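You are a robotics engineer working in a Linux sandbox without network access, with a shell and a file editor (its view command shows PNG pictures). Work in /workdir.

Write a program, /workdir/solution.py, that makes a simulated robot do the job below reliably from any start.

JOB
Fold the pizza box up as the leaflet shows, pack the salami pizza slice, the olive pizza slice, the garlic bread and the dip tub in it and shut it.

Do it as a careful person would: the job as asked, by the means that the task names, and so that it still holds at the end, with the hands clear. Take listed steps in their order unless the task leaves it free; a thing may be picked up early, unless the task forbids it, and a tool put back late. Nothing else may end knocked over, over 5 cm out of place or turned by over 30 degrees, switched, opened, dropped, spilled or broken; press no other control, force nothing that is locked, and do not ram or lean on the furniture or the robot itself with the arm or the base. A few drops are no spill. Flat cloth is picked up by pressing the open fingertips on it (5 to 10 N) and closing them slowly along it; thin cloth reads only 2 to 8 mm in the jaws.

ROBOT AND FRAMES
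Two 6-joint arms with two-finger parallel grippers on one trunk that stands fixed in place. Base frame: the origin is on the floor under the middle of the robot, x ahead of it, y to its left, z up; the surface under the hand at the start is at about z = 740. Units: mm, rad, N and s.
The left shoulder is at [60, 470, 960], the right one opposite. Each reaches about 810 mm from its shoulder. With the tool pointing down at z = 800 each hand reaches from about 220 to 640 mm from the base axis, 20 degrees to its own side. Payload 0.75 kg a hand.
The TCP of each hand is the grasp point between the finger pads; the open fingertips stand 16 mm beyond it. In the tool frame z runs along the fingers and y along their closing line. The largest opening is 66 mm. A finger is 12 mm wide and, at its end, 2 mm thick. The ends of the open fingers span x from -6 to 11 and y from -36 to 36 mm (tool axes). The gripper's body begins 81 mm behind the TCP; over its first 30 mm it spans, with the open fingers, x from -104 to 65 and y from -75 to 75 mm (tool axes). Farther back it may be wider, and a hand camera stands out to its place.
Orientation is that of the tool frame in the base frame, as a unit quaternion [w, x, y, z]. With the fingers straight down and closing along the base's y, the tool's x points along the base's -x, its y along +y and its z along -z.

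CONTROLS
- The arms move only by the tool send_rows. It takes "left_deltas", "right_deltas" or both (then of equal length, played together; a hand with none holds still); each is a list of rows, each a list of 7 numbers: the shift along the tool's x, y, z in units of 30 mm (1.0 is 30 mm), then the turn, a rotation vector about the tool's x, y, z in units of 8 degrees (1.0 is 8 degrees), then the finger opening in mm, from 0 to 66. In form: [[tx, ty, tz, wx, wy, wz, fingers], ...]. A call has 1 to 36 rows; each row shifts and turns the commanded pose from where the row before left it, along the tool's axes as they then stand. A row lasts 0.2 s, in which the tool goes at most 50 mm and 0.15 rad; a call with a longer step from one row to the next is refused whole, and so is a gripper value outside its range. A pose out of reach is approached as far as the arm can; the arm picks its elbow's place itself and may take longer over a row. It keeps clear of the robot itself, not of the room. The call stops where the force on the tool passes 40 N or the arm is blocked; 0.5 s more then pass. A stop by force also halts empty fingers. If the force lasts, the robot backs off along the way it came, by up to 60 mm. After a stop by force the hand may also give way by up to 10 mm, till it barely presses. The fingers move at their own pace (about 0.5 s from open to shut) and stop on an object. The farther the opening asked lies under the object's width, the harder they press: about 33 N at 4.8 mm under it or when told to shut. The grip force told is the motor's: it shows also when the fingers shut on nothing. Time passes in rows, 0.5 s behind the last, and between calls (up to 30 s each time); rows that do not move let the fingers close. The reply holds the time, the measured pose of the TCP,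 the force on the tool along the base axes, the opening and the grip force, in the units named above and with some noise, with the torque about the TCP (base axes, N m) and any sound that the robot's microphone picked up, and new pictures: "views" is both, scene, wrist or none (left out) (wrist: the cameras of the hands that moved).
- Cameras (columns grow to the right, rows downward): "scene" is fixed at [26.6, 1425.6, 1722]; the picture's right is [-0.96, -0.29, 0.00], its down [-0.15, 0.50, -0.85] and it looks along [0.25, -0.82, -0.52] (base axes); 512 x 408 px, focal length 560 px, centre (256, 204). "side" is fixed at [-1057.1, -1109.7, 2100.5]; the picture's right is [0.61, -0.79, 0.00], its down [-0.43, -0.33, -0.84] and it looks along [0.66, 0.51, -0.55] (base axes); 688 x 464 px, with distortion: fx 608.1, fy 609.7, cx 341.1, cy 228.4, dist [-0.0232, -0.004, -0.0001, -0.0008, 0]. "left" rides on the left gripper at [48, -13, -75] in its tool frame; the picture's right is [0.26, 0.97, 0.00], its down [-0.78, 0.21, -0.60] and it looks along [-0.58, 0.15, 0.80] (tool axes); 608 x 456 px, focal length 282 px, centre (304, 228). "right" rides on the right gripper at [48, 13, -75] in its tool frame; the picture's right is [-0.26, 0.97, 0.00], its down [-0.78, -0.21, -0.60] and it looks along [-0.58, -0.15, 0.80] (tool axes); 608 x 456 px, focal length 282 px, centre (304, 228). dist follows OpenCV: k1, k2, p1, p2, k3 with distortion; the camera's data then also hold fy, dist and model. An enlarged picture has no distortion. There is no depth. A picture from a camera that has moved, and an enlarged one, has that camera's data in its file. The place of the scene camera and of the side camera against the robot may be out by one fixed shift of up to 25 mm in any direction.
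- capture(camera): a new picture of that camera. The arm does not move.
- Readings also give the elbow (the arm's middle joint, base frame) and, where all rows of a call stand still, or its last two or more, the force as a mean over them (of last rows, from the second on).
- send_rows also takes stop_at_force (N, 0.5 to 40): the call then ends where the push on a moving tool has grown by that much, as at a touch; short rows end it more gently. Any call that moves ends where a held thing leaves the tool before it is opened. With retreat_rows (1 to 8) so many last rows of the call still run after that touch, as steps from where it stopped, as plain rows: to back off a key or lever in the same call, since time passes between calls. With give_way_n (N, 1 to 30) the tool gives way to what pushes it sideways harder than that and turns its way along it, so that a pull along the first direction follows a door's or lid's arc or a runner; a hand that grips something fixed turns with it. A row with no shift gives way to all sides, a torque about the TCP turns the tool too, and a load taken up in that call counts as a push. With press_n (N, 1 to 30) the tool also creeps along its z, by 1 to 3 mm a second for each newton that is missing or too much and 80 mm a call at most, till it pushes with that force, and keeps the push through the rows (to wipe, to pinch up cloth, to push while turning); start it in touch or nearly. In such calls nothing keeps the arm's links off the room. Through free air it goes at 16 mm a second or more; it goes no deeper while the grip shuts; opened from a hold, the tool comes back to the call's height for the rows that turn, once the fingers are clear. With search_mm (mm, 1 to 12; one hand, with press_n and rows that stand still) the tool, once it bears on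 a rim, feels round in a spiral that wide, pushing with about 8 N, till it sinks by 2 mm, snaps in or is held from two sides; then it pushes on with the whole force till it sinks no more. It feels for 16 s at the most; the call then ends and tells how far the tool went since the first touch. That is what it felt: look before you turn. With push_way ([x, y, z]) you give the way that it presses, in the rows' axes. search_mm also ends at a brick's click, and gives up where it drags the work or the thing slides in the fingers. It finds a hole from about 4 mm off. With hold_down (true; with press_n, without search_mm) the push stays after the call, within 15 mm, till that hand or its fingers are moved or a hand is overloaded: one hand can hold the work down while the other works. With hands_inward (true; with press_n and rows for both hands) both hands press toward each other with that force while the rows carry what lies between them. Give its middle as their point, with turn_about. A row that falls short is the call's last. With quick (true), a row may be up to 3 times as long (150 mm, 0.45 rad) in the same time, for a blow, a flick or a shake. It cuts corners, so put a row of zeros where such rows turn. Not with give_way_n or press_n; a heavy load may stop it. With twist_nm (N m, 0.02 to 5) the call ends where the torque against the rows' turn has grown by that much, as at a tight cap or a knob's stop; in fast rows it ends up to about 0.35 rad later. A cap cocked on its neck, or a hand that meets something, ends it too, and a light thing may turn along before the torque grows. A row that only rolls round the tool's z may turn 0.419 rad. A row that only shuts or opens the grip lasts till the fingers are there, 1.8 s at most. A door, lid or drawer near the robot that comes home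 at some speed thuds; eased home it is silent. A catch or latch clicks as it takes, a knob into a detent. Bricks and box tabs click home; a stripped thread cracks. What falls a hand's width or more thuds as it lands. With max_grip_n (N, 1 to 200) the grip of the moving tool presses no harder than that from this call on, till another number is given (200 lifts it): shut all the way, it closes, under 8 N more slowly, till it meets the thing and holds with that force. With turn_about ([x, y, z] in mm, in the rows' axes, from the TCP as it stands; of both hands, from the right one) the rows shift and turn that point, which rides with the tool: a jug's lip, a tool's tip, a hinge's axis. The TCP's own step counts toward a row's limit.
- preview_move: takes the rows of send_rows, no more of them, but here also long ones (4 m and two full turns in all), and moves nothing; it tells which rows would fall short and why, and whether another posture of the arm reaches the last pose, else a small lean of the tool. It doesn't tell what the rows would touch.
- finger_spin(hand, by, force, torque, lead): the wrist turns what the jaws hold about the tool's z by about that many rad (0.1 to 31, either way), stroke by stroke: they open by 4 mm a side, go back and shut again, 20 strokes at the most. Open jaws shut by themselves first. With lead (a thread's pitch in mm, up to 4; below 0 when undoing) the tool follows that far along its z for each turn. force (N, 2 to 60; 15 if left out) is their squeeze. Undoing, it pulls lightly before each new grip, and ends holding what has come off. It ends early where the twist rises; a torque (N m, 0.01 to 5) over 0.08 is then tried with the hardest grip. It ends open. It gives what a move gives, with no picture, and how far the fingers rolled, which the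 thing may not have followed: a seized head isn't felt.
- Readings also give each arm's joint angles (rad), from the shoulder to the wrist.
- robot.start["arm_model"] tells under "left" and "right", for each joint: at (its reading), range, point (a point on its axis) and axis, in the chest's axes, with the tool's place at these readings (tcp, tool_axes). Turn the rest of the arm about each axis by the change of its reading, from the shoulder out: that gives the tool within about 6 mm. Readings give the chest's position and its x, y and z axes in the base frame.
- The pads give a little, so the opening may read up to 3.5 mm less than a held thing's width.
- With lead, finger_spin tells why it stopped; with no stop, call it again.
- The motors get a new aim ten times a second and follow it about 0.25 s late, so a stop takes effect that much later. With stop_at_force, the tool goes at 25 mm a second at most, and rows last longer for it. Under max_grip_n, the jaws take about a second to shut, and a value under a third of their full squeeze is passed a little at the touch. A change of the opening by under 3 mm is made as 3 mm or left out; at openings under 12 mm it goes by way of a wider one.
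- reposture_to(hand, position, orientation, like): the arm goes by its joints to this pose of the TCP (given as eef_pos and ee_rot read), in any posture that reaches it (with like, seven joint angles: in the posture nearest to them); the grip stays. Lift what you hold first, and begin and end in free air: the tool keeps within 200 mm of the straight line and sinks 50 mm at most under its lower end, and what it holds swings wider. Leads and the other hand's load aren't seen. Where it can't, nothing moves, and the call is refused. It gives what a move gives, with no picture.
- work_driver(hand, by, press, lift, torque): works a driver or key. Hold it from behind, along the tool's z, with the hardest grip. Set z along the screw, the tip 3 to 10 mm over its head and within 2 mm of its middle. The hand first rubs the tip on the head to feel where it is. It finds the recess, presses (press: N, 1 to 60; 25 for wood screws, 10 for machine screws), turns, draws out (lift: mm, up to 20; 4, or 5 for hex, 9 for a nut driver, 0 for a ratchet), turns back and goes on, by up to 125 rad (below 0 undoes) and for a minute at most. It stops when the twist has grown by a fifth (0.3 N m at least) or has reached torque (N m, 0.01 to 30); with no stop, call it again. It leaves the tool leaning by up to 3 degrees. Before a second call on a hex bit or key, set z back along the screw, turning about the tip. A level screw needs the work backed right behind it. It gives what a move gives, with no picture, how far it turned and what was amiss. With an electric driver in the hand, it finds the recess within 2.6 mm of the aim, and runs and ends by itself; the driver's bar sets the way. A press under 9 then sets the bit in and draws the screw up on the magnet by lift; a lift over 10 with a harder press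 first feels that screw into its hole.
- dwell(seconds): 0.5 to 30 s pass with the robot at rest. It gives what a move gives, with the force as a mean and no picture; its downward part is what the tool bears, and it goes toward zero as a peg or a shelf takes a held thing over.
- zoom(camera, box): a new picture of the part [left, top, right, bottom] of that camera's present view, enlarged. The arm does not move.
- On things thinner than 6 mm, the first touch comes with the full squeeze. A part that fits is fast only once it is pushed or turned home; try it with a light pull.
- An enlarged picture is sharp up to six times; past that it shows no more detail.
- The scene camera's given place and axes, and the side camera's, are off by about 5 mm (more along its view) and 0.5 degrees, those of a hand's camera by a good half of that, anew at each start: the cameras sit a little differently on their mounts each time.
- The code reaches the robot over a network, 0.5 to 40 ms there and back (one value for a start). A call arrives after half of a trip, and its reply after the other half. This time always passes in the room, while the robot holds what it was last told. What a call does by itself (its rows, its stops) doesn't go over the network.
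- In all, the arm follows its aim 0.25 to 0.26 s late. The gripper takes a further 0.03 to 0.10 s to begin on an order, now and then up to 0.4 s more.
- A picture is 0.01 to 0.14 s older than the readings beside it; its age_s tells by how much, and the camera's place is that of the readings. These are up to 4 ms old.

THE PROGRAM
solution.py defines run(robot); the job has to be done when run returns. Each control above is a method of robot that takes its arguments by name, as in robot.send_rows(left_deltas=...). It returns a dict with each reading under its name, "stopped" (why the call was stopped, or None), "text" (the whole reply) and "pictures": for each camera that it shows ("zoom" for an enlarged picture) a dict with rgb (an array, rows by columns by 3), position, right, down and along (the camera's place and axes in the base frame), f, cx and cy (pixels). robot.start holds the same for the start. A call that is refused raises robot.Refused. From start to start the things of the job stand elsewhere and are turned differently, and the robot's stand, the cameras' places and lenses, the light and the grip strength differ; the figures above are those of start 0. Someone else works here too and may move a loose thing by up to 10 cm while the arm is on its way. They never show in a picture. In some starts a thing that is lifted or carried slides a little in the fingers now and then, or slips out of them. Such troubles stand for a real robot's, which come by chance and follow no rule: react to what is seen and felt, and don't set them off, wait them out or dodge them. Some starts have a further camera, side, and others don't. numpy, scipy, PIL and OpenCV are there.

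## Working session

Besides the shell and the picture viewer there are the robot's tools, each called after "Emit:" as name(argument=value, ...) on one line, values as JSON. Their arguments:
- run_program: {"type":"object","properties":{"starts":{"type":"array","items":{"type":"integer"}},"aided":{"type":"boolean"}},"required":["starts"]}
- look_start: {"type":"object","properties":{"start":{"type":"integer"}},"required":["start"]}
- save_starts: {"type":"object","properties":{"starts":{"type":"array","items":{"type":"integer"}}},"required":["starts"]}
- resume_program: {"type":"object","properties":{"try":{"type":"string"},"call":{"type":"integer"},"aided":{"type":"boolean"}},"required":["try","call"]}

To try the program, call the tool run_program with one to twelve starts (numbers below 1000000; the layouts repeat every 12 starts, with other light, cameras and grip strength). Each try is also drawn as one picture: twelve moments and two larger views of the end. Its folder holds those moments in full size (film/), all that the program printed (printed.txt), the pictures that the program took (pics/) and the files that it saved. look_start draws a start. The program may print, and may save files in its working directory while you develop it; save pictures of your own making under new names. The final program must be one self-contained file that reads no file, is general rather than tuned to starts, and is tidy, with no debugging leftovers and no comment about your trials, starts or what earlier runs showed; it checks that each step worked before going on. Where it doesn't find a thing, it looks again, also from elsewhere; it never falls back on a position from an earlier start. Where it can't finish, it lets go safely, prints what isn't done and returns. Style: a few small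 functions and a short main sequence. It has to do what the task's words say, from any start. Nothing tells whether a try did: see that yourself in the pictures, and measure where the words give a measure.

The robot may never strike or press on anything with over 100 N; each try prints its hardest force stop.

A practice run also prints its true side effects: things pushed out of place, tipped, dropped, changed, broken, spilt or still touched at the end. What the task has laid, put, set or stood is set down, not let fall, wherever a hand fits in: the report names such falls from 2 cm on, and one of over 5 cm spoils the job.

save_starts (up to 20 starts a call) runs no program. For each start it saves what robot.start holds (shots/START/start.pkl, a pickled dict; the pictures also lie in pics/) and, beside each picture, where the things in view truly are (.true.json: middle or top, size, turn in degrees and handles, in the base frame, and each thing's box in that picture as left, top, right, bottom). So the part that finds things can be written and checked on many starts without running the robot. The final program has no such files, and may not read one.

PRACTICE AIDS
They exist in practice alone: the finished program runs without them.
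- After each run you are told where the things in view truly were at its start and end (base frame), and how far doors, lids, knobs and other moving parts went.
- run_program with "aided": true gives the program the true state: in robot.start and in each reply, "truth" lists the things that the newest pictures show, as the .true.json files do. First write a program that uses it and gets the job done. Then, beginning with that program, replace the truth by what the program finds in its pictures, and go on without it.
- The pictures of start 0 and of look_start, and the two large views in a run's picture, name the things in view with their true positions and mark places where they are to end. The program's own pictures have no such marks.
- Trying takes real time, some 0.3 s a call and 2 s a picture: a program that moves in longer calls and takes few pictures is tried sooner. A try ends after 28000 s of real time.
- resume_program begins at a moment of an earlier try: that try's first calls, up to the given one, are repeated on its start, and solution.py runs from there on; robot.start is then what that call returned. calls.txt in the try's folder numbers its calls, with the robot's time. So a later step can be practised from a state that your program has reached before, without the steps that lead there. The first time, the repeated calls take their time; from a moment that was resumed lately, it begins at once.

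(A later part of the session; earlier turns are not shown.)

Emit:
run_program(starts=[100,101,102,103,104,105,106,107,108,109,110,111])

```text
start 100: the program ran to its end; ended at 2199 s after 1388 calls; force stops 7, the hardest at 40 N; side effects: none; picture: runs/095_start100/film.png
truly, at the start (base frame, mm): pizza box middle [435.0, -149.0, 741.0], turned 158.0 degrees; salami pizza slice middle [653.0, 363.0, 762.0], turned -145.0 degrees; pizza box inside top [435.0, -150.0, 743.0], turned 158.0 degrees; olive pizza slice middle [583.0, 298.0, 762.0], turned 30.0 degrees; garlic bread middle [500.0, 257.0, 761.0], turned 128.0 degrees; dip tub middle [434.0, 215.0, 763.0], turned 122.0 degrees; pizza box right side middle [323.0, -104.0, 741.0], turned to 0.0 degrees (shut 90.0, open 0.0); pizza box right front ear middle [371.0, 14.0, 741.0], turned to -0.0 degrees (shut 90.0, open 0.0); pizza box front wall middle [482.0, -32.0, 741.0], turned to -0.0 degrees (shut 90.0, open 0.0); pizza box right back ear middle [277.0, -220.0, 741.0], turned to 0.0 degrees (shut 90.0, open 0.0); pizza box wall top middle [492.0, -7.0, 741.0], turned to -0.0 degrees (shut 90.0, open 0.0); pizza box inner wall middle [502.0, 18.0, 741.0], turned to 0.0 degrees (shut 90.0, open 0.0); pizza box back wall middle [388.0, -265.0, 741.0], turned to -0.0 degrees (shut 90.0, open 0.0); pizza board middle [554.0, 290.0, 746.0], turned 122.0 degrees; pizza box left side middle [547.0, -194.0, 741.0], turned to 0.0 degrees (shut 90.0, open 0.0); pizza box left front ear middle [595.0, -75.0, 741.0], turned to -0.0 degrees (shut 90.0, open 0.0)
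truly, at the end (base frame, mm): pizza box middle [342.0, 40.0, 741.0], turned -180.0 degrees; salami pizza slice middle [290.0, 89.0, 753.0], turned -138.0 degrees; pizza box inside top [342.0, 38.0, 743.0], turned -180.0 degrees; olive pizza slice middle [376.0, 87.0, 753.0], turned -131.0 degrees; garlic bread middle [302.0, -5.0, 752.0], turned -135.0 degrees; dip tub middle [381.0, -6.0, 754.0], turned -137.0 degrees; pizza box wall top middle [342.0, 138.0, 790.0], turned to 81.0 degrees (shut 90.0, open 0.0); pizza box front wall middle [342.0, 141.0, 766.0], turned to 89.5 degrees (shut 90.0, open 0.0); pizza box left front ear middle [409.0, 138.0, 766.0], turned to 89.6 degrees (shut 90.0, open 0.0); pizza box inner wall middle [342.0, 134.0, 767.0], turned to 98.0 degrees (shut 90.0, open 0.0); pizza box lid flap middle [342.0, 127.0, 763.0], turned to 101.1 degrees (shut 90.0, open 0.0); pizza board middle [550.0, 291.0, 746.0], turned 122.0 degrees; pizza box right front ear middle [274.0, 138.0, 766.0], turned to 89.6 degrees (shut 90.0, open 0.0); pizza box lid middle [342.0, 35.0, 786.0], turned to 91.9 degrees (shut 90.0, open 0.0); pizza box left side middle [438.0, 40.0, 766.0], turned to 89.4 degrees (shut 90.0, open 0.0); pizza box left lid wing middle [434.0, 37.0, 767.0], turned to 87.8 degrees (shut 90.0, open 0.0)
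truly, parts that move: pizza box right side turns from 90 (shut) to 0 (open) degrees: 0 at the start, 0 to 144.7 on the way, 89.4 at the end; pizza box right front ear turns from 90 (shut) to 0 (open) degrees: -0 at the start, -19.4 to 148.5 on the way, 89.6 at the end; pizza box front wall turns from 90 (shut) to 0 (open) degrees: -0 at the start, -2.3 to 90.5 on the way, 89.5 at the end; pizza box right back ear turns from 90 (shut) to 0 (open) degrees: 0 at the start, -19.8 to 146.9 on the way, 89.7 at the end; pizza box wall top turns from 90 (shut) to 0 (open) degrees: -0 at the start, -0.2 to 98.1 on the way, 81 at the end; pizza box inner wall turns from 90 (shut) to 0 (open) degrees: 0 at the start, -1.4 to 106.5 on the way, 98 at the end; pizza box back wall turns from 90 (shut) to 0 (open) degrees: -0 at the start, -2.4 to 90.5 on the way, 90.2 at the end; pizza box left side turns from 90 (shut) to 0 (open) degrees: 0 at the start, 0 to 144.7 on the way, 89.4 at the end

start 101: the program ran to its end; ended at 2176 s after 1438 calls; force stops 2, the hardest at 40 N; side effects: none; picture: runs/095_start101/film.png
truly, at the start (base frame, mm): pizza box middle [416.0, -127.0, 741.0], turned 154.0 degrees; salami pizza slice middle [603.0, 388.0, 762.0], turned -139.0 degrees; pizza box inside top [416.0, -129.0, 743.0], turned 154.0 degrees; olive pizza slice middle [539.0, 317.0, 762.0], turned 36.0 degrees; garlic bread middle [461.0, 268.0, 761.0], turned 134.0 degrees; dip tub middle [399.0, 220.0, 763.0], turned 128.0 degrees; pizza box right side middle [308.0, -75.0, 741.0], turned to 0.0 degrees (shut 90.0, open 0.0); pizza box right front ear middle [364.0, 40.0, 741.0], turned to -0.0 degrees (shut 90.0, open 0.0); pizza box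 front wall middle [472.0, -14.0, 741.0], turned to -0.0 degrees (shut 90.0, open 0.0); pizza box wall top middle [484.0, 10.0, 741.0], turned to -0.0 degrees (shut 90.0, open 0.0); pizza box inner wall middle [495.0, 34.0, 741.0], turned to 0.0 degrees (shut 90.0, open 0.0); pizza box right back ear middle [253.0, -187.0, 741.0], turned to 0.0 degrees (shut 90.0, open 0.0); pizza box back wall middle [361.0, -241.0, 741.0], turned to -0.0 degrees (shut 90.0, open 0.0); pizza box left side middle [525.0, -180.0, 741.0], turned to 0.0 degrees (shut 90.0, open 0.0); pizza box left front ear middle [581.0, -66.0, 741.0], turned to -0.0 degrees (shut 90.0, open 0.0); pizza board middle [511.0, 306.0, 746.0], turned 128.0 degrees
truly, at the end (base frame, mm): pizza box middle [354.0, 31.0, 741.0], turned 179.0 degrees; salami pizza slice middle [305.0, 83.0, 753.0], turned -141.0 degrees; pizza box inside top [354.0, 29.0, 743.0], turned 179.0 degrees; olive pizza slice middle [390.0, 78.0, 753.0], turned -136.0 degrees; garlic bread middle [314.0, -10.0, 752.0], turned -136.0 degrees; dip tub middle [393.0, -12.0, 754.0], turned 116.0 degrees; pizza box wall top middle [356.0, 130.0, 790.0], turned to 81.2 degrees (shut 90.0, open 0.0); pizza board middle [510.0, 306.0, 746.0], turned 128.0 degrees; pizza box front wall middle [356.0, 133.0, 766.0], turned to 89.5 degrees (shut 90.0, open 0.0); pizza box inner wall middle [356.0, 126.0, 767.0], turned to 97.9 degrees (shut 90.0, open 0.0); pizza box left front ear middle [424.0, 128.0, 766.0], turned to 89.6 degrees (shut 90.0, open 0.0); pizza box lid flap middle [356.0, 119.0, 763.0], turned to 99.3 degrees (shut 90.0, open 0.0); pizza box lid middle [354.0, 26.0, 786.0], turned to 91.8 degrees (shut 90.0, open 0.0);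 pizza box left lid wing middle [447.0, 27.0, 767.0], turned to 87.8 degrees (shut 90.0, open 0.0); pizza box left side middle [451.0, 29.0, 766.0], turned to 89.4 degrees (shut 90.0, open 0.0); pizza box right lid wing middle [262.0, 31.0, 767.0], turned to 87.8 degrees (shut 90.0, open 0.0)
truly, parts that move: pizza box right side turns from 90 (shut) to 0 (open) degrees: 0 at the start, 0 to 145 on the way, 89.4 at the end; pizza box right front ear turns from 90 (shut) to 0 (open) degrees: -0 at the start, -20.1 to 150.8 on the way, 89.6 at the end; pizza box front wall turns from 90 (shut) to 0 (open) degrees: -0 at the start, -1.9 to 90.5 on the way, 89.5 at the end; pizza box wall top turns from 90 (shut) to 0 (open) degrees: -0 at the start, -0.2 to 97.8 on the way, 81.2 at the end; pizza box inner wall turns from 90 (shut) to 0 (open) degrees: 0 at the start, -1.4 to 108.8 on the way, 97.9 at the end; pizza box right back ear turns from 90 (shut) to 0 (open) degrees: 0 at the start, -20.5 to 149.2 on the way, 89.8 at the end; pizza box back wall turns from 90 (shut) to 0 (open) degrees: -0 at the start, -2.5 to 90.5 on the way, 90.3 at the end; pizza box left side turns from 90 (shut) to 0 (open) degrees: 0 at the start, 0 to 144.3 on the way, 89.4 at the end

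start 102: the program ran to its end; ended at 1973 s after 1237 calls; force stops 1, the hardest at 40 N; side effects: none; picture: runs/095_start102/film.png
truly, at the start (base frame, mm): pizza box middle [447.0, -327.0, 741.0], turned -173.0 degrees; salami pizza slice middle [643.0, 251.0, 762.0], turned 166.0 degrees; pizza box inside top [448.0, -328.0, 743.0], turned -173.0 degrees; olive pizza slice middle [548.0, 261.0, 762.0], turned -19.0 degrees; garlic bread middle [463.0, 297.0, 761.0], turned 79.0 degrees; dip tub middle [388.0, 320.0, 763.0], turned 73.0 degrees; pizza box right front ear middle [311.0, -216.0, 741.0], turned to -0.0 degrees (shut 90.0, open 0.0); pizza box inner wall middle [424.0, -148.0, 741.0], turned to 0.0 degrees (shut 90.0, open 0.0); pizza box wall top middle [428.0, -175.0, 741.0], turned to -0.0 degrees (shut 90.0, open 0.0); pizza box front wall middle [431.0, -202.0, 741.0], turned to -0.0 degrees (shut 90.0, open 0.0); pizza board middle [523.0, 278.0, 746.0], turned 73.0 degrees; pizza box right side middle [328.0, -342.0, 741.0], turned to 0.0 degrees (shut 90.0, open 0.0); pizza box left front ear middle [550.0, -185.0, 741.0], turned to -0.0 degrees (shut 90.0, open 0.0)
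truly, at the end (base frame, mm): pizza box middle [337.0, 38.0, 741.0], turned 180.0 degrees; salami pizza slice middle [290.0, 92.0, 753.0], turned -121.0 degrees; pizza box inside top [337.0, 37.0, 743.0], turned 180.0 degrees; olive pizza slice middle [368.0, 88.0, 753.0], turned -133.0 degrees; garlic bread middle [296.0, -4.0, 752.0], turned -135.0 degrees; dip tub middle [378.0, -3.0, 754.0], turned 138.0 degrees; pizza box wall top middle [338.0, 137.0, 790.0], turned to 80.9 degrees (shut 90.0, open 0.0); pizza board middle [523.0, 278.0, 746.0], turned 73.0 degrees; pizza box front wall middle [338.0, 140.0, 766.0], turned to 89.5 degrees (shut 90.0, open 0.0); pizza box left front ear middle [405.0, 136.0, 766.0], turned to 89.6 degrees (shut 90.0, open 0.0); pizza box inner wall middle [338.0, 133.0, 767.0], turned to 98.1 degrees (shut 90.0, open 0.0); pizza box lid flap middle [337.0, 125.0, 763.0], turned to 101.2 degrees (shut 90.0, open 0.0); pizza box right front ear middle [270.0, 137.0, 766.0], turned to 89.6 degrees (shut 90.0, open 0.0); pizza box lid middle [337.0, 34.0, 786.0], turned to 91.8 degrees (shut 90.0, open 0.0); pizza box left side middle [434.0, 38.0, 766.0], turned to 89.4 degrees (shut 90.0, open 0.0); pizza box left lid wing middle [430.0, 36.0, 767.0], turned to 87.8 degrees (shut 90.0, open 0.0)
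truly, parts that move: pizza box right front ear turns from 90 (shut) to 0 (open) degrees: -0 at the start, -19.5 to 149.5 on the way, 89.6 at the end; pizza box inner wall turns from 90 (shut) to 0 (open) degrees: 0 at the start, -1.4 to 107 on the way, 98.1 at the end; pizza box wall top turns from 90 (shut) to 0 (open) degrees: -0 at the start, -0.1 to 98.2 on the way, 80.9 at the end; pizza box front wall turns from 90 (shut) to 0 (open) degrees: -0 at the start, -3.4 to 90.5 on the way, 89.5 at the end; pizza box right side turns from 90 (shut) to 0 (open) degrees: 0 at the start, 0 to 144.8 on the way, 89.4 at the end; pizza box left front ear turns from 90 (shut) to 0 (open) degrees: -0 at the start, -20.3 to 145.6 on the way, 89.6 at the end; pizza box right back ear turns from 90 (shut) to 0 (open) degrees: 0 at the start, -19.9 to 148.8 on the way, 89.8 at the end; pizza box left side turns from 90 (shut) to 0 (open) degrees: 0 at the start, 0 to 145.1 on the way, 89.4 at the end

start 103: the program ran to its end; ended at 1824 s after 1132 calls; force stops 5, the hardest at 42 N; side effects: none; picture: runs/095_start103/film.png
truly, at the start (base frame, mm): pizza box middle [350.0, -73.0, 741.0], turned 171.0 degrees; salami pizza slice middle [418.0, 274.0, 762.0], turned -13.0 degrees; pizza box inside top [350.0, -74.0, 743.0], turned 171.0 degrees; olive pizza slice middle [513.0, 265.0, 762.0], turned 162.0 degrees; garlic bread middle [598.0, 231.0, 761.0], turned -100.0 degrees; dip tub middle [673.0, 209.0, 763.0], turned -106.0 degrees; pizza box right side middle [231.0, -54.0, 741.0], turned to 0.0 degrees (shut 90.0, open 0.0); pizza box right front ear middle [250.0, 72.0, 741.0], turned to -0.0 degrees (shut 90.0, open 0.0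); pizza box front wall middle [369.0, 52.0, 741.0], turned to -0.0 degrees (shut 90.0, open 0.0); pizza box wall top middle [373.0, 79.0, 741.0], turned to -0.0 degrees (shut 90.0, open 0.0); pizza box right back ear middle [212.0, -178.0, 741.0], turned to 0.0 degrees (shut 90.0, open 0.0); pizza box back wall middle [331.0, -197.0, 741.0], turned to -0.0 degrees (shut 90.0, open 0.0); pizza board middle [538.0, 249.0, 746.0], turned -106.0 degrees; pizza box inner wall middle [377.0, 105.0, 741.0], turned to 0.0 degrees (shut 90.0, open 0.0); pizza box left side middle [469.0, -91.0, 741.0], turned to 0.0 degrees (shut 90.0, open 0.0); pizza box left front ear middle [488.0, 35.0, 741.0], turned to -0.0 degrees (shut 90.0, open 0.0)
truly, at the end (base frame, mm): pizza box middle [344.0, 37.0, 741.0], turned 179.0 degrees; salami pizza slice middle [301.0, 85.0, 753.0], turned -136.0 degrees; pizza box inside top [344.0, 35.0, 743.0], turned 179.0 degrees; olive pizza slice middle [375.0, 86.0, 753.0], turned -134.0 degrees; garlic bread middle [304.0, -4.0, 752.0], turned 42.0 degrees; dip tub middle [382.0, -4.0, 754.0], turned -127.0 degrees; pizza box wall top middle [345.0, 136.0, 790.0], turned to 81.0 degrees (shut 90.0, open 0.0); pizza box front wall middle [346.0, 139.0, 766.0], turned to 89.5 degrees (shut 90.0, open 0.0); pizza box left front ear middle [413.0, 134.0, 766.0], turned to 89.6 degrees (shut 90.0, open 0.0); pizza box inner wall middle [345.0, 132.0, 767.0], turned to 98.0 degrees (shut 90.0, open 0.0); pizza board middle [538.0, 249.0, 746.0], turned -106.0 degrees; pizza box lid flap middle [345.0, 124.0, 763.0], turned to 101.0 degrees (shut 90.0, open 0.0); pizza box lid middle [344.0, 32.0, 786.0], turned to 91.9 degrees (shut 90.0,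 open 0.0); pizza box left side middle [440.0, 35.0, 766.0], turned to 89.4 degrees (shut 90.0, open 0.0); pizza box left lid wing middle [436.0, 33.0, 767.0], turned to 87.8 degrees (shut 90.0, open 0.0); pizza box right lid wing middle [251.0, 37.0, 767.0], turned to 87.8 degrees (shut 90.0, open 0.0)
truly, parts that move: pizza box right side turns from 90 (shut) to 0 (open) degrees: 0 at the start, 0 to 145.1 on the way, 89.4 at the end; pizza box right front ear turns from 90 (shut) to 0 (open) degrees: -0 at the start, -20.3 to 149.4 on the way, 89.6 at the end; pizza box front wall turns from 90 (shut) to 0 (open) degrees: -0 at the start, -2.5 to 90.5 on the way, 89.5 at the end; pizza box wall top turns from 90 (shut) to 0 (open) degrees: -0 at the start, -0.1 to 98.1 on the way, 81 at the end; pizza box right back ear turns from 90 (shut) to 0 (open) degrees: 0 at the start, -20.7 to 149 on the way, 89.8 at the end; pizza box back wall turns from 90 (shut) to 0 (open) degrees: -0 at the start, -2.5 to 90.5 on the way, 90.2 at the end; pizza box inner wall turns from 90 (shut) to 0 (open) degrees: 0 at the start, -1.2 to 106.8 on the way, 98 at the end; pizza box left side turns from 90 (shut) to 0 (open) degrees: 0 at the start, 0 to 144.9 on the way, 89.4 at the end

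start 104: the program ran to its end; ended at 2040 s after 1253 calls; force stops 3, the hardest at 40 N; side effects: none; picture: runs/095_start104/film.png
truly, at the start (base frame, mm): pizza box middle [399.0, -27.0, 741.0], turned -175.0 degrees; salami pizza slice middle [669.0, 290.0, 762.0], turned -174.0 degrees; pizza box inside top [400.0, -28.0, 743.0], turned -175.0 degrees; olive pizza slice middle [577.0, 267.0, 762.0], turned 1.0 degrees; garlic bread middle [485.0, 272.0, 761.0], turned 99.0 degrees; dip tub middle [407.0, 268.0, 763.0], turned 93.0 degrees; pizza box right side middle [279.0, -37.0, 741.0], turned to 0.0 degrees (shut 90.0, open 0.0); pizza box inner wall middle [384.0, 153.0, 741.0], turned to 0.0 degrees (shut 90.0, open 0.0); pizza box right front ear middle [268.0, 90.0, 741.0], turned to -0.0 degrees (shut 90.0, open 0.0); pizza box wall top middle [386.0, 126.0, 741.0], turned to 0.0 degrees (shut 90.0, open 0.0); pizza box right back ear middle [290.0, -162.0, 741.0], turned to 0.0 degrees (shut 90.0, open 0.0); pizza board middle [547.0, 275.0, 746.0], turned 93.0 degrees; pizza box front wall middle [388.0, 99.0, 741.0], turned to -0.0 degrees (shut 90.0, open 0.0); pizza box back wall middle [410.0, -152.0, 741.0], turned to -0.0 degrees (shut 90.0, open 0.0); pizza box left front ear middle [508.0, 111.0, 741.0], turned to -0.0 degrees (shut 90.0, open 0.0); pizza box left side middle [520.0, -16.0, 741.0], turned to 0.0 degrees (shut 90.0, open 0.0)
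truly, at the end (base frame, mm): pizza box middle [347.0, 36.0, 741.0], turned -180.0 degrees; salami pizza slice middle [398.0, 83.0, 753.0], turned 134.0 degrees; pizza box inside top [347.0, 34.0, 743.0], turned -180.0 degrees; olive pizza slice middle [299.0, 82.0, 753.0], turned -133.0 degrees; garlic bread middle [307.0, -9.0, 752.0], turned -135.0 degrees; dip tub middle [390.0, -6.0, 754.0], turned 178.0 degrees; pizza box wall top middle [347.0, 134.0, 790.0], turned to 80.3 degrees (shut 90.0, open 0.0); pizza box front wall middle [347.0, 138.0, 766.0], turned to 89.5 degrees (shut 90.0, open 0.0); pizza box left front ear middle [414.0, 135.0, 766.0], turned to 89.6 degrees (shut 90.0, open 0.0); pizza box inner wall middle [347.0, 130.0, 767.0], turned to 98.8 degrees (shut 90.0, open 0.0); pizza board middle [547.0, 275.0, 746.0], turned 93.0 degrees; pizza box lid flap middle [347.0, 123.0, 763.0], turned to 100.0 degrees (shut 90.0, open 0.0); pizza box right front ear middle [279.0, 134.0, 766.0], turned to 89.6 degrees (shut 90.0, open 0.0); pizza box lid middle [347.0, 31.0, 786.0], turned to 91.9 degrees (shut 90.0, open 0.0); pizza box left side middle [444.0, 37.0, 766.0], turned to 89.4 degrees (shut 90.0, open 0.0); pizza box left lid wing middle [440.0, 34.0, 767.0], turned to 87.8 degrees (shut 90.0, open 0.0)
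truly, parts that move: pizza box right side turns from 90 (shut) to 0 (open) degrees: 0 at the start, -0.2 to 144.8 on the way, 89.4 at the end; pizza box inner wall turns from 90 (shut) to 0 (open) degrees: 0 at the start, -1.3 to 109.3 on the way, 98.8 at the end; pizza box right front ear turns from 90 (shut) to 0 (open) degrees: -0 at the start, -19.6 to 149 on the way, 89.6 at the end; pizza box wall top turns from 90 (shut) to 0 (open) degrees: 0 at the start, -0.2 to 98.3 on the way, 80.3 at the end; pizza box right back ear turns from 90 (shut) to 0 (open) degrees: 0 at the start, -20 to 148.5 on the way, 89.8 at the end; pizza box front wall turns from 90 (shut) to 0 (open) degrees: -0 at the start, -2.7 to 90.6 on the way, 89.5 at the end; pizza box back wall turns from 90 (shut) to 0 (open) degrees: -0 at the start, -2.5 to 90.5 on the way, 90.3 at the end; pizza box left front ear turns from 90 (shut) to 0 (open) degrees: -0 at the start, -14.4 to 146 on the way, 89.6 at the end

start 105: the program ran to its end; ended at 2248 s after 1481 calls; force stops 8, the hardest at 40 N; side effects: none; picture: runs/095_start105/film.png
truly, at the start (base frame, mm): pizza box middle [313.0, -106.0, 741.0], turned 143.0 degrees; salami pizza slice middle [485.0, 385.0, 762.0], turned -142.0 degrees; pizza box inside top [312.0, -107.0, 743.0], turned 143.0 degrees; olive pizza slice middle [419.0, 316.0, 762.0], turned 33.0 degrees; garlic bread middle [339.0, 271.0, 761.0], turned 131.0 degrees; dip tub middle [275.0, 226.0, 763.0], turned 125.0 degrees; pizza board middle [390.0, 307.0, 746.0], turned 125.0 degrees; pizza box right side middle [217.0, -33.0, 741.0], turned to 0.0 degrees (shut 90.0, open 0.0); pizza box right front ear middle [294.0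, 69.0, 741.0], turned to 0.0 degrees (shut 90.0, open 0.0); pizza box front wall middle [389.0, -5.0, 741.0], turned to -0.0 degrees (shut 90.0, open 0.0); pizza box wall top middle [406.0, 17.0, 741.0], turned to -0.0 degrees (shut 90.0, open 0.0); pizza box inner wall middle [422.0, 38.0, 741.0], turned to -0.0 degrees (shut 90.0, open 0.0); pizza box right back ear middle [142.0, -133.0, 741.0], turned to 0.0 degrees (shut 90.0, open 0.0); pizza box back wall middle [238.0, -206.0, 741.0], turned to -0.0 degrees (shut 90.0, open 0.0); pizza box left side middle [410.0, -178.0, 741.0], turned to 0.0 degrees (shut 90.0, open 0.0); pizza box left front ear middle [486.0, -76.0, 741.0], turned to -0.0 degrees (shut 90.0, open 0.0)
truly, at the end (base frame, mm): pizza box middle [347.0, 36.0, 741.0], turned 179.0 degrees; salami pizza slice middle [298.0, 85.0, 753.0], turned -137.0 degrees; pizza box inside top [347.0, 34.0, 743.0], turned 179.0 degrees; olive pizza slice middle [380.0, 84.0, 753.0], turned -135.0 degrees; garlic bread middle [305.0, -7.0, 752.0], turned -133.0 degrees; dip tub middle [384.0, -8.0, 754.0], turned -125.0 degrees; pizza board middle [390.0, 307.0, 746.0], turned 125.0 degrees; pizza box wall top middle [349.0, 134.0, 790.0], turned to 79.0 degrees (shut 90.0, open 0.0); pizza box front wall middle [349.0, 137.0, 766.0], turned to 89.5 degrees (shut 90.0, open 0.0); pizza box inner wall middle [349.0, 130.0, 767.0], turned to 100.0 degrees (shut 90.0, open 0.0); pizza box left front ear middle [416.0, 133.0, 766.0], turned to 89.6 degrees (shut 90.0, open 0.0); pizza box lid flap middle [349.0, 123.0, 763.0], turned to 99.7 degrees (shut 90.0, open 0.0); pizza box right front ear middle [281.0, 135.0, 766.0], turned to 89.6 degrees (shut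 90.0, open 0.0); pizza box lid middle [347.0, 31.0, 786.0], turned to 91.9 degrees (shut 90.0, open 0.0); pizza box left side middle [444.0, 34.0, 766.0], turned to 89.4 degrees (shut 90.0, open 0.0); pizza box left lid wing middle [440.0, 32.0, 767.0], turned to 87.8 degrees (shut 90.0, open 0.0)
truly, parts that move: pizza box right side turns from 90 (shut) to 0 (open) degrees: 0 at the start, -0.1 to 145.8 on the way, 89.4 at the end; pizza box right front ear turns from 90 (shut) to 0 (open) degrees: 0 at the start, -21.8 to 148.2 on the way, 89.6 at the end; pizza box front wall turns from 90 (shut) to 0 (open) degrees: -0 at the start, -2.5 to 90.6 on the way, 89.5 at the end; pizza box wall top turns from 90 (shut) to 0 (open) degrees: -0 at the start, -0.1 to 97.8 on the way, 79 at the end; pizza box inner wall turns from 90 (shut) to 0 (open) degrees: -0 at the start, -1.4 to 106.5 on the way, 100 at the end; pizza box right back ear turns from 90 (shut) to 0 (open) degrees: 0 at the start, -22.2 to 149 on the way, 89.7 at the end; pizza box back wall turns from 90 (shut) to 0 (open) degrees: -0 at the start, -2.5 to 90.2 on the way, 90.2 at the end; pizza box left side turns from 90 (shut) to 0 (open) degrees: 0 at the start, 0 to 144.1 on the way, 89.4 at the end

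start 106: the program ran to its end; ended at 1940 s after 1229 calls; force stops 5, the hardest at 40 N; side effects: none; picture: runs/095_start106/film.png
truly, at the start (base frame, mm): pizza box middle [358.0, -57.0, 741.0], turned -162.0 degrees; salami pizza slice middle [601.0, 338.0, 762.0], turned -172.0 degrees; pizza box inside top [358.0, -59.0, 743.0], turned -162.0 degrees; olive pizza slice middle [509.0, 312.0, 762.0], turned 3.0 degrees; garlic bread middle [417.0, 313.0, 761.0], turned 101.0 degrees; dip tub middle [339.0, 307.0, 763.0], turned 95.0 degrees; pizza box front wall middle [318.0, 62.0, 741.0], turned to -0.0 degrees (shut 90.0, open 0.0); pizza box wall top middle [309.0, 88.0, 741.0], turned to 0.0 degrees (shut 90.0, open 0.0); pizza box right front ear middle [203.0, 25.0, 741.0], turned to -0.0 degrees (shut 90.0, open 0.0); pizza box inner wall middle [301.0, 113.0, 741.0], turned to 0.0 degrees (shut 90.0, open 0.0); pizza box right side middle [243.0, -96.0, 741.0], turned to 0.0 degrees (shut 90.0, open 0.0); pizza box left front ear middle [432.0, 102.0, 741.0], turned to -0.0 degrees (shut 90.0, open 0.0); pizza board middle [479.0, 319.0, 746.0], turned 95.0 degrees; pizza box left side middle [472.0, -19.0, 741.0], turned to 0.0 degrees (shut 90.0, open 0.0); pizza box back wall middle [398.0, -177.0, 741.0], turned to -0.0 degrees (shut 90.0, open 0.0); pizza box right back ear middle [283.0, -214.0, 741.0], turned to 0.0 degrees (shut 90.0, open 0.0)
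truly, at the end (base frame, mm): pizza box middle [325.0, 45.0, 741.0], turned 179.0 degrees; salami pizza slice middle [282.0, 90.0, 753.0], turned -136.0 degrees; pizza box inside top [325.0, 43.0, 743.0], turned 179.0 degrees; olive pizza slice middle [359.0, 92.0, 753.0], turned -132.0 degrees; garlic bread middle [288.0, 1.0, 752.0], turned -133.0 degrees; dip tub middle [367.0, 1.0, 754.0], turned 161.0 degrees; pizza board middle [479.0, 319.0, 746.0], turned 95.0 degrees; pizza box wall top middle [326.0, 143.0, 790.0], turned to 80.9 degrees (shut 90.0, open 0.0); pizza box left front ear middle [394.0, 142.0, 766.0], turned to 89.6 degrees (shut 90.0, open 0.0); pizza box front wall middle [326.0, 146.0, 766.0], turned to 89.5 degrees (shut 90.0, open 0.0); pizza box inner wall middle [326.0, 139.0, 767.0], turned to 98.2 degrees (shut 90.0, open 0.0); pizza box lid flap middle [326.0, 132.0, 763.0], turned to 99.2 degrees (shut 90.0, open 0.0); pizza box right front ear middle [259.0, 144.0, 766.0], turned to 89.6 degrees (shut 90.0, open 0.0); pizza box lid middle [325.0, 40.0, 786.0], turned to 91.9 degrees (shut 90.0, open 0.0); pizza box left side middle [422.0, 44.0, 766.0], turned to 89.4 degrees (shut 90.0, open 0.0); pizza box left lid wing middle [418.0, 41.0, 767.0], turned to 87.8 degrees (shut 90.0, open 0.0)
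truly, parts that move: pizza box front wall turns from 90 (shut) to 0 (open) degrees: -0 at the start, -3.2 to 90.6 on the way, 89.5 at the end; pizza box wall top turns from 90 (shut) to 0 (open) degrees: 0 at the start, -0.2 to 97.5 on the way, 80.9 at the end; pizza box right front ear turns from 90 (shut) to 0 (open) degrees: -0 at the start, -21.4 to 149.8 on the way, 89.6 at the end; pizza box inner wall turns from 90 (shut) to 0 (open) degrees: 0 at the start, -1.4 to 105.8 on the way, 98.2 at the end; pizza box right side turns from 90 (shut) to 0 (open) degrees: 0 at the start, 0 to 145.5 on the way, 89.4 at the end; pizza box left front ear turns from 90 (shut) to 0 (open) degrees: -0 at the start, -20.2 to 147.2 on the way, 89.6 at the end; pizza box left side turns from 90 (shut) to 0 (open) degrees: 0 at the start, 0 to 145.1 on the way, 89.4 at the end; pizza box back wall turns from 90 (shut) to 0 (open) degrees: -0 at the start, -2.5 to 90.5 on the way, 90.2 at the end

start 107: the program ran to its end; ended at 1737 s after 1251 calls; force stops 25, the hardest at 40 N; side effects: none; picture: runs/095_start107/film.png
truly, at the start (base frame, mm): pizza box middle [463.0, -104.0, 741.0], turned 176.0 degrees; salami pizza slice middle [687.0, 292.0, 762.0], turned -165.0 degrees; pizza box inside top [463.0, -106.0, 743.0], turned 176.0 degrees; olive pizza slice middle [599.0, 254.0, 762.0], turned 10.0 degrees; garlic bread middle [508.0, 243.0, 761.0], turned 108.0 degrees; dip tub middle [431.0, 227.0, 763.0], turned 102.0 degrees; pizza box right side middle [342.0, -97.0, 741.0], turned to 0.0 degrees (shut 90.0, open 0.0); pizza board middle [569.0, 257.0, 746.0], turned 102.0 degrees; pizza box right front ear middle [350.0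, 30.0, 741.0], turned to -0.0 degrees (shut 90.0, open 0.0); pizza box right back ear middle [335.0, -222.0, 741.0], turned to 0.0 degrees (shut 90.0, open 0.0); pizza box front wall middle [470.0, 21.0, 741.0], turned to -0.0 degrees (shut 90.0, open 0.0); pizza box wall top middle [472.0, 49.0, 741.0], turned to 0.0 degrees (shut 90.0, open 0.0); pizza box inner wall middle [474.0, 75.0, 741.0], turned to 0.0 degrees (shut 90.0, open 0.0); pizza box back wall middle [455.0, -230.0, 741.0], turned to -0.0 degrees (shut 90.0, open 0.0); pizza box right lid wing middle [336.0, -346.0, 741.0], turned to 0.0 degrees (shut 90.0, open 0.0); pizza box left side middle [583.0, -112.0, 741.0], turned to 0.0 degrees (shut 90.0, open 0.0)
truly, at the end (base frame, mm): pizza box middle [429.0, -159.0, 741.0], turned 178.0 degrees; salami pizza slice middle [687.0, 292.0, 762.0], turned -165.0 degrees; pizza box inside top [429.0, -160.0, 743.0], turned 178.0 degrees; olive pizza slice middle [599.0, 254.0, 762.0], turned 10.0 degrees; garlic bread middle [508.0, 243.0, 761.0], turned 108.0 degrees; dip tub middle [431.0, 227.0, 763.0], turned 102.0 degrees; pizza box right side middle [308.0, -154.0, 742.0], turned to 0.3 degrees (shut 90.0, open 0.0); pizza box right back ear middle [304.0, -279.0, 742.0], turned to 0.6 degrees (shut 90.0, open 0.0); pizza box right front ear middle [313.0, -27.0, 742.0], turned to 0.2 degrees (shut 90.0, open 0.0); pizza box back wall middle [424.0, -284.0, 741.0], turned to -0.0 degrees (shut 90.0, open 0.0); pizza box front wall middle [433.0, -33.0, 742.0], turned to 0.3 degrees (shut 90.0, open 0.0); pizza box wall top middle [434.0, -5.0, 742.0], turned to -0.1 degrees (shut 90.0, open 0.0); pizza box left side middle [527.0, -162.0,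 766.0], turned to 85.3 degrees (shut 90.0, open 0.0); pizza box inner wall middle [435.0, 21.0, 742.0], turned to -0.1 degrees (shut 90.0, open 0.0); pizza box left back ear middle [526.0, -287.0, 765.0], turned to -7.6 degrees (shut 90.0, open 0.0); pizza box right lid wing middle [309.0, -404.0, 742.0], turned to 0.2 degrees (shut 90.0, open 0.0)
truly, parts that move: pizza box right side turns from 90 (shut) to 0 (open) degrees: 0 at the start, -0.2 to 14.3 on the way, 0.3 at the end; pizza box right front ear turns from 90 (shut) to 0 (open) degrees: -0 at the start, -0 to 0.6 on the way, 0.2 at the end; pizza box right back ear turns from 90 (shut) to 0 (open) degrees: 0 at the start, 0 to 1.1 on the way, 0.6 at the end; pizza box front wall turns from 90 (shut) to 0 (open) degrees: -0 at the start, -0 to 0.6 on the way, 0.3 at the end; pizza box wall top turns from 90 (shut) to 0 (open) degrees: 0 at the start, -0.1 to 0 on the way, -0.1 at the end; pizza box inner wall turns from 90 (shut) to 0 (open) degrees: 0 at the start, -0.1 to 0 on the way, -0.1 at the end; pizza box back wall turns from 90 (shut) to 0 (open) degrees: -0 at the start, -0.2 to 0.3 on the way, -0 at the end; pizza box right lid wing turns from 90 (shut) to 0 (open) degrees: 0 at the start, 0 to 0.2 on the way, 0.2 at the end
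Stopped because the near side does not stay up. Not done: folding the sides up, turning the ears in, rolling the front wall, folding up the flaps of the lid, raising the back wall, packing the food, shutting the lid

start 108: the program ran to its end; ended at 1846 s after 1149 calls; force stops 4, the hardest at 40 N; side effects: none; picture: runs/095_start108/film.png
truly, at the start (base frame, mm): pizza box middle [426.0, -43.0, 741.0], turned -160.0 degrees; salami pizza slice middle [577.0, 375.0, 762.0], turned -150.0 degrees; pizza box inside top [427.0, -45.0, 743.0], turned -160.0 degrees; olive pizza slice middle [501.0, 317.0, 762.0], turned 25.0 degrees; garlic bread middle [415.0, 284.0, 761.0], turned 123.0 degrees; dip tub middle [346.0, 249.0, 763.0], turned 117.0 degrees; pizza box right side middle [313.0, -85.0, 741.0], turned to 0.0 degrees (shut 90.0, open 0.0); pizza box right front ear middle [269.0, 35.0, 741.0], turned to -0.0 degrees (shut 90.0, open 0.0); pizza box front wall middle [383.0, 75.0, 741.0], turned to -0.0 degrees (shut 90.0, open 0.0); pizza box wall top middle [373.0, 100.0, 741.0], turned to 0.0 degrees (shut 90.0, open 0.0); pizza board middle [472.0, 312.0, 746.0], turned 117.0 degrees; pizza box right back ear middle [357.0, -203.0, 741.0], turned to 0.0 degrees (shut 90.0, open 0.0); pizza box inner wall middle [364.0, 126.0, 741.0], turned to 0.0 degrees (shut 90.0, open 0.0); pizza box back wall middle [470.0, -162.0, 741.0], turned to -0.0 degrees (shut 90.0, open 0.0); pizza box left side middle [540.0, -2.0, 741.0], turned to 0.0 degrees (shut 90.0, open 0.0); pizza box left front ear middle [495.0, 118.0, 741.0], turned to -0.0 degrees (shut 90.0, open 0.0)
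truly, at the end (base frame, mm): pizza box middle [329.0, 48.0, 741.0], turned -178.0 degrees; salami pizza slice middle [278.0, 95.0, 753.0], turned -135.0 degrees; pizza box inside top [330.0, 47.0, 743.0], turned -178.0 degrees; olive pizza slice middle [361.0, 97.0, 753.0], turned -132.0 degrees; garlic bread middle [290.0, 9.0, 752.0], turned -136.0 degrees; dip tub middle [369.0, 8.0, 754.0], turned -145.0 degrees; pizza board middle [471.0, 312.0, 746.0], turned 117.0 degrees; pizza box wall top middle [327.0, 147.0, 790.0], turned to 81.2 degrees (shut 90.0, open 0.0); pizza box left front ear middle [394.0, 149.0, 766.0], turned to 89.6 degrees (shut 90.0, open 0.0); pizza box front wall middle [327.0, 150.0, 766.0], turned to 89.5 degrees (shut 90.0, open 0.0); pizza box inner wall middle [327.0, 143.0, 767.0], turned to 97.9 degrees (shut 90.0, open 0.0); pizza box lid flap middle [327.0, 136.0, 763.0], turned to 100.5 degrees (shut 90.0, open 0.0); pizza box right front ear middle [259.0, 145.0, 766.0], turned to 89.6 degrees (shut 90.0, open 0.0); pizza box lid middle [330.0, 44.0, 786.0], turned to 91.9 degrees (shut 90.0, open 0.0); pizza box left side middle [426.0, 51.0, 766.0], turned to 89.4 degrees (shut 90.0, open 0.0); pizza box left lid wing middle [422.0, 49.0, 767.0], turned to 87.8 degrees (shut 90.0, open 0.0)
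truly, parts that move: pizza box right side turns from 90 (shut) to 0 (open) degrees: 0 at the start, 0 to 145.2 on the way, 89.4 at the end; pizza box right front ear turns from 90 (shut) to 0 (open) degrees: -0 at the start, -20.4 to 148.5 on the way, 89.6 at the end; pizza box front wall turns from 90 (shut) to 0 (open) degrees: -0 at the start, -1.9 to 90.5 on the way, 89.5 at the end; pizza box wall top turns from 90 (shut) to 0 (open) degrees: 0 at the start, -0.1 to 98.6 on the way, 81.2 at the end; pizza box right back ear turns from 90 (shut) to 0 (open) degrees: 0 at the start, -20.8 to 148.6 on the way, 89.7 at the end; pizza box inner wall turns from 90 (shut) to 0 (open) degrees: 0 at the start, -1.4 to 107.9 on the way, 97.9 at the end; pizza box back wall turns from 90 (shut) to 0 (open) degrees: -0 at the start, -2.6 to 90.5 on the way, 90.2 at the end; pizza box left side turns from 90 (shut) to 0 (open) degrees: 0 at the start, 0 to 144.4 on the way, 89.4 at the end

start 109: the program ran to its end; ended at 1969 s after 1236 calls; force stops 1, the hardest at 40 N; side effects: none; picture: runs/095_start109/film.png
truly, at the start (base frame, mm): pizza box middle [384.0, -146.0, 741.0], turned 176.0 degrees; salami pizza slice middle [345.0, 281.0, 762.0], turned -5.0 degrees; pizza box inside top [384.0, -147.0, 743.0], turned 176.0 degrees; olive pizza slice middle [440.0, 286.0, 762.0], turned 170.0 degrees; garlic bread middle [530.0, 265.0, 761.0], turned -92.0 degrees; dip tub middle [607.0, 254.0, 763.0], turned -98.0 degrees; pizza box right front ear middle [272.0, -11.0, 741.0], turned to -0.0 degrees (shut 90.0, open 0.0); pizza board middle [467.0, 273.0, 746.0], turned -98.0 degrees; pizza box front wall middle [392.0,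 -20.0, 741.0], turned to -0.0 degrees (shut 90.0, open 0.0); pizza box wall top middle [394.0, 7.0, 741.0], turned to 0.0 degrees (shut 90.0, open 0.0); pizza box right side middle [264.0, -138.0, 741.0], turned to 0.0 degrees (shut 90.0, open 0.0); pizza box inner wall middle [396.0, 34.0, 741.0], turned to 0.0 degrees (shut 90.0, open 0.0); pizza box left front ear middle [513.0, -26.0, 741.0], turned to -0.0 degrees (shut 90.0, open 0.0); pizza box right back ear middle [256.0, -263.0, 741.0], turned to 0.0 degrees (shut 90.0, open 0.0); pizza box left side middle [504.0, -154.0, 741.0], turned to 0.0 degrees (shut 90.0, open 0.0); pizza box back wall middle [376.0, -271.0, 741.0], turned to -0.0 degrees (shut 90.0, open 0.0)
truly, at the end (base frame, mm): pizza box middle [354.0, 30.0, 741.0], turned 179.0 degrees; salami pizza slice middle [310.0, 79.0, 753.0], turned -138.0 degrees; pizza box inside top [353.0, 28.0, 743.0], turned 179.0 degrees; olive pizza slice middle [389.0, 78.0, 753.0], turned -135.0 degrees; garlic bread middle [313.0, -13.0, 752.0], turned 43.0 degrees; dip tub middle [393.0, -13.0, 754.0], turned -43.0 degrees; pizza board middle [467.0, 273.0, 746.0], turned -98.0 degrees; pizza box wall top middle [356.0, 128.0, 790.0], turned to 81.3 degrees (shut 90.0, open 0.0); pizza box front wall middle [356.0, 132.0, 766.0], turned to 89.5 degrees (shut 90.0, open 0.0); pizza box inner wall middle [356.0, 125.0, 767.0], turned to 97.8 degrees (shut 90.0, open 0.0); pizza box left front ear middle [423.0, 127.0, 766.0], turned to 89.6 degrees (shut 90.0, open 0.0); pizza box lid flap middle [356.0, 117.0, 763.0], turned to 99.8 degrees (shut 90.0, open 0.0); pizza box right front ear middle [288.0, 130.0, 766.0], turned to 89.6 degrees (shut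 90.0, open 0.0); pizza box lid middle [353.0, 25.0, 786.0], turned to 91.8 degrees (shut 90.0, open 0.0); pizza box left side middle [450.0, 28.0, 766.0], turned to 89.4 degrees (shut 90.0, open 0.0); pizza box left lid wing middle [446.0, 25.0, 767.0], turned to 87.8 degrees (shut 90.0, open 0.0)
truly, parts that move: pizza box right front ear turns from 90 (shut) to 0 (open) degrees: -0 at the start, -20.4 to 149 on the way, 89.6 at the end; pizza box front wall turns from 90 (shut) to 0 (open) degrees: -0 at the start, -2.2 to 90.6 on the way, 89.5 at the end; pizza box wall top turns from 90 (shut) to 0 (open) degrees: 0 at the start, -0.2 to 98.1 on the way, 81.3 at the end; pizza box right side turns from 90 (shut) to 0 (open) degrees: 0 at the start, 0 to 145.1 on the way, 89.4 at the end; pizza box inner wall turns from 90 (shut) to 0 (open) degrees: 0 at the start, -1.3 to 109.3 on the way, 97.8 at the end; pizza box left front ear turns from 90 (shut) to 0 (open) degrees: -0 at the start, -14.9 to 146.5 on the way, 89.6 at the end; pizza box right back ear turns from 90 (shut) to 0 (open) degrees: 0 at the start, -20.8 to 148.7 on the way, 89.8 at the end; pizza box left side turns from 90 (shut) to 0 (open) degrees: 0 at the start, 0 to 143.2 on the way, 89.4 at the end

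start 110: the program ran to its end; ended at 1925 s after 1191 calls; force stops 4, the hardest at 40 N; side effects: none; picture: runs/095_start110/film.png
truly, at the start (base frame, mm): pizza box middle [397.0, -72.0, 741.0], turned 158.0 degrees; salami pizza slice middle [540.0, 340.0, 762.0], turned -154.0 degrees; pizza box inside top [396.0, -73.0, 743.0], turned 158.0 degrees; olive pizza slice middle [461.0, 286.0, 762.0], turned 21.0 degrees; garlic bread middle [373.0, 259.0, 761.0], turned 119.0 degrees; dip tub middle [301.0, 228.0, 763.0], turned 113.0 degrees; pizza board middle [431.0, 283.0, 746.0], turned 113.0 degrees; pizza box right side middle [285.0, -26.0, 741.0], turned to 0.0 degrees (shut 90.0, open 0.0); pizza box right front ear middle [334.0, 92.0, 741.0], turned to -0.0 degrees (shut 90.0, open 0.0); pizza box right back ear middle [238.0, -142.0, 741.0], turned to 0.0 degrees (shut 90.0, open 0.0); pizza box front wall middle [445.0, 44.0, 741.0], turned to -0.0 degrees (shut 90.0, open 0.0); pizza box back wall middle [349.0, -188.0, 741.0], turned to -0.0 degrees (shut 90.0, open 0.0); pizza box wall top middle [455.0, 70.0, 741.0], turned to 0.0 degrees (shut 90.0, open 0.0); pizza box inner wall middle [466.0, 95.0, 741.0], turned to 0.0 degrees (shut 90.0, open 0.0); pizza box left side middle [508.0, -118.0, 741.0], turned to 0.0 degrees (shut 90.0, open 0.0); pizza box right lid wing middle [199.0, -260.0, 741.0], turned to 0.0 degrees (shut 90.0, open 0.0)
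truly, at the end (base frame, mm): pizza box middle [354.0, 35.0, 741.0], turned 180.0 degrees; salami pizza slice middle [306.0, 84.0, 753.0], turned -137.0 degrees; pizza box inside top [354.0, 33.0, 743.0], turned 180.0 degrees; olive pizza slice middle [385.0, 80.0, 753.0], turned -135.0 degrees; garlic bread middle [313.0, -8.0, 752.0], turned -137.0 degrees; dip tub middle [398.0, -11.0, 754.0], turned -152.0 degrees; pizza board middle [431.0, 283.0, 746.0], turned 113.0 degrees; pizza box wall top middle [354.0, 133.0, 790.0], turned to 80.0 degrees (shut 90.0, open 0.0); pizza box front wall middle [354.0, 137.0, 766.0], turned to 89.5 degrees (shut 90.0, open 0.0); pizza box inner wall middle [354.0, 130.0, 767.0], turned to 99.1 degrees (shut 90.0, open 0.0); pizza box left front ear middle [422.0, 133.0, 766.0], turned to 89.6 degrees (shut 90.0, open 0.0); pizza box lid flap middle [354.0, 122.0, 763.0], turned to 99.7 degrees (shut 90.0, open 0.0); pizza box right front ear middle [287.0, 134.0, 766.0], turned to 89.6 degrees (shut 90.0, open 0.0); pizza box lid middle [354.0, 30.0, 786.0], turned to 91.8 degrees (shut 90.0, open 0.0); pizza box left side middle [450.0, 34.0, 766.0], turned to 89.4 degrees (shut 90.0, open 0.0); pizza box left lid wing middle [446.0, 32.0, 767.0], turned to 87.8 degrees (shut 90.0, open 0.0)
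truly, parts that move: pizza box right side turns from 90 (shut) to 0 (open) degrees: 0 at the start, 0 to 145.2 on the way, 89.4 at the end; pizza box right front ear turns from 90 (shut) to 0 (open) degrees: -0 at the start, -20.8 to 150 on the way, 89.6 at the end; pizza box right back ear turns from 90 (shut) to 0 (open) degrees: 0 at the start, -21.2 to 149 on the way, 89.7 at the end; pizza box front wall turns from 90 (shut) to 0 (open) degrees: -0 at the start, -2.8 to 90.6 on the way, 89.5 at the end; pizza box back wall turns from 90 (shut) to 0 (open) degrees: -0 at the start, -2.5 to 90.2 on the way, 90.2 at the end; pizza box wall top turns from 90 (shut) to 0 (open) degrees: 0 at the start, -0.1 to 98.3 on the way, 80 at the end; pizza box inner wall turns from 90 (shut) to 0 (open) degrees: 0 at the start, -1.4 to 106.6 on the way, 99.1 at the end; pizza box left side turns from 90 (shut) to 0 (open) degrees: 0 at the start, 0 to 144 on the way, 89.4 at the end

start 111: the program ran to its end; ended at 1857 s after 1157 calls; force stops 1, the hardest at 40 N; side effects: none; picture: runs/095_start111/film.png
truly, at the start (base frame, mm): pizza box middle [381.0, -133.0, 741.0], turned 175.0 degrees; salami pizza slice middle [364.0, 436.0, 762.0], turned -51.0 degrees; pizza box inside top [381.0, -135.0, 743.0], turned 175.0 degrees; olive pizza slice middle [434.0, 370.0, 762.0], turned 124.0 degrees; garlic bread middle [480.0, 291.0, 761.0], turned -138.0 degrees; dip tub middle [526.0, 228.0, 763.0], turned -144.0 degrees; pizza box right front ear middle [273.0, 5.0, 741.0], turned to -0.0 degrees (shut 90.0, open 0.0); pizza box front wall middle [392.0, -8.0, 741.0], turned to -0.0 degrees (shut 90.0, open 0.0); pizza box wall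 top middle [395.0, 19.0, 741.0], turned to -0.0 degrees (shut 90.0, open 0.0); pizza box right side middle [261.0, -122.0, 741.0], turned to 0.0 degrees (shut 90.0, open 0.0); pizza box inner wall middle [397.0, 46.0, 741.0], turned to 0.0 degrees (shut 90.0, open 0.0); pizza board middle [443.0, 342.0, 746.0], turned -144.0 degrees; pizza box left front ear middle [513.0, -17.0, 741.0], turned to -0.0 degrees (shut 90.0, open 0.0); pizza box right back ear middle [249.0, -247.0, 741.0], turned to 0.0 degrees (shut 90.0, open 0.0); pizza box left side middle [501.0, -144.0, 741.0], turned to 0.0 degrees (shut 90.0, open 0.0); pizza box back wall middle [369.0, -258.0, 741.0], turned to -0.0 degrees (shut 90.0, open 0.0)
truly, at the end (base frame, mm): pizza box middle [341.0, 33.0, 741.0], turned -179.0 degrees; salami pizza slice middle [310.0, 81.0, 753.0], turned 136.0 degrees; pizza box inside top [341.0, 32.0, 743.0], turned -179.0 degrees; olive pizza slice middle [389.0, 81.0, 753.0], turned 133.0 degrees; garlic bread middle [302.0, -11.0, 752.0], turned -135.0 degrees; dip tub middle [384.0, -9.0, 754.0], turned -72.0 degrees; pizza board middle [443.0, 342.0, 746.0], turned -144.0 degrees; pizza box wall top middle [340.0, 132.0, 790.0], turned to 80.4 degrees (shut 90.0, open 0.0); pizza box front wall middle [340.0, 135.0, 766.0], turned to 89.5 degrees (shut 90.0, open 0.0); pizza box left front ear middle [408.0, 133.0, 766.0], turned to 89.6 degrees (shut 90.0, open 0.0); pizza box inner wall middle [340.0, 128.0, 767.0], turned to 98.7 degrees (shut 90.0, open 0.0); pizza box lid flap middle [340.0, 120.0, 763.0], turned to 101.1 degrees (shut 90.0, open 0.0); pizza box right front ear middle [273.0, 131.0, 766.0], turned to 89.6 degrees (shut 90.0,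 open 0.0); pizza box lid middle [342.0, 28.0, 786.0], turned to 92.0 degrees (shut 90.0, open 0.0); pizza box left side middle [438.0, 35.0, 766.0], turned to 89.4 degrees (shut 90.0, open 0.0); pizza box left lid wing middle [434.0, 32.0, 767.0], turned to 87.8 degrees (shut 90.0, open 0.0)
truly, parts that move: pizza box right front ear turns from 90 (shut) to 0 (open) degrees: -0 at the start, -22.5 to 149.6 on the way, 89.6 at the end; pizza box front wall turns from 90 (shut) to 0 (open) degrees: -0 at the start, -2 to 90.5 on the way, 89.5 at the end; pizza box wall top turns from 90 (shut) to 0 (open) degrees: -0 at the start, -0.2 to 97.9 on the way, 80.4 at the end; pizza box right side turns from 90 (shut) to 0 (open) degrees: 0 at the start, 0 to 146 on the way, 89.4 at the end; pizza box inner wall turns from 90 (shut) to 0 (open) degrees: 0 at the start, -1.4 to 109.5 on the way, 98.7 at the end; pizza box left front ear turns from 90 (shut) to 0 (open) degrees: -0 at the start, -18.7 to 145.9 on the way, 89.6 at the end; pizza box right back ear turns from 90 (shut) to 0 (open) degrees: 0 at the start, -22.9 to 148.1 on the way, 89.7 at the end; pizza box left side turns from 90 (shut) to 0 (open) degrees: 0 at the start, -0.2 to 144.6 on the way, 89.4 at the end
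```

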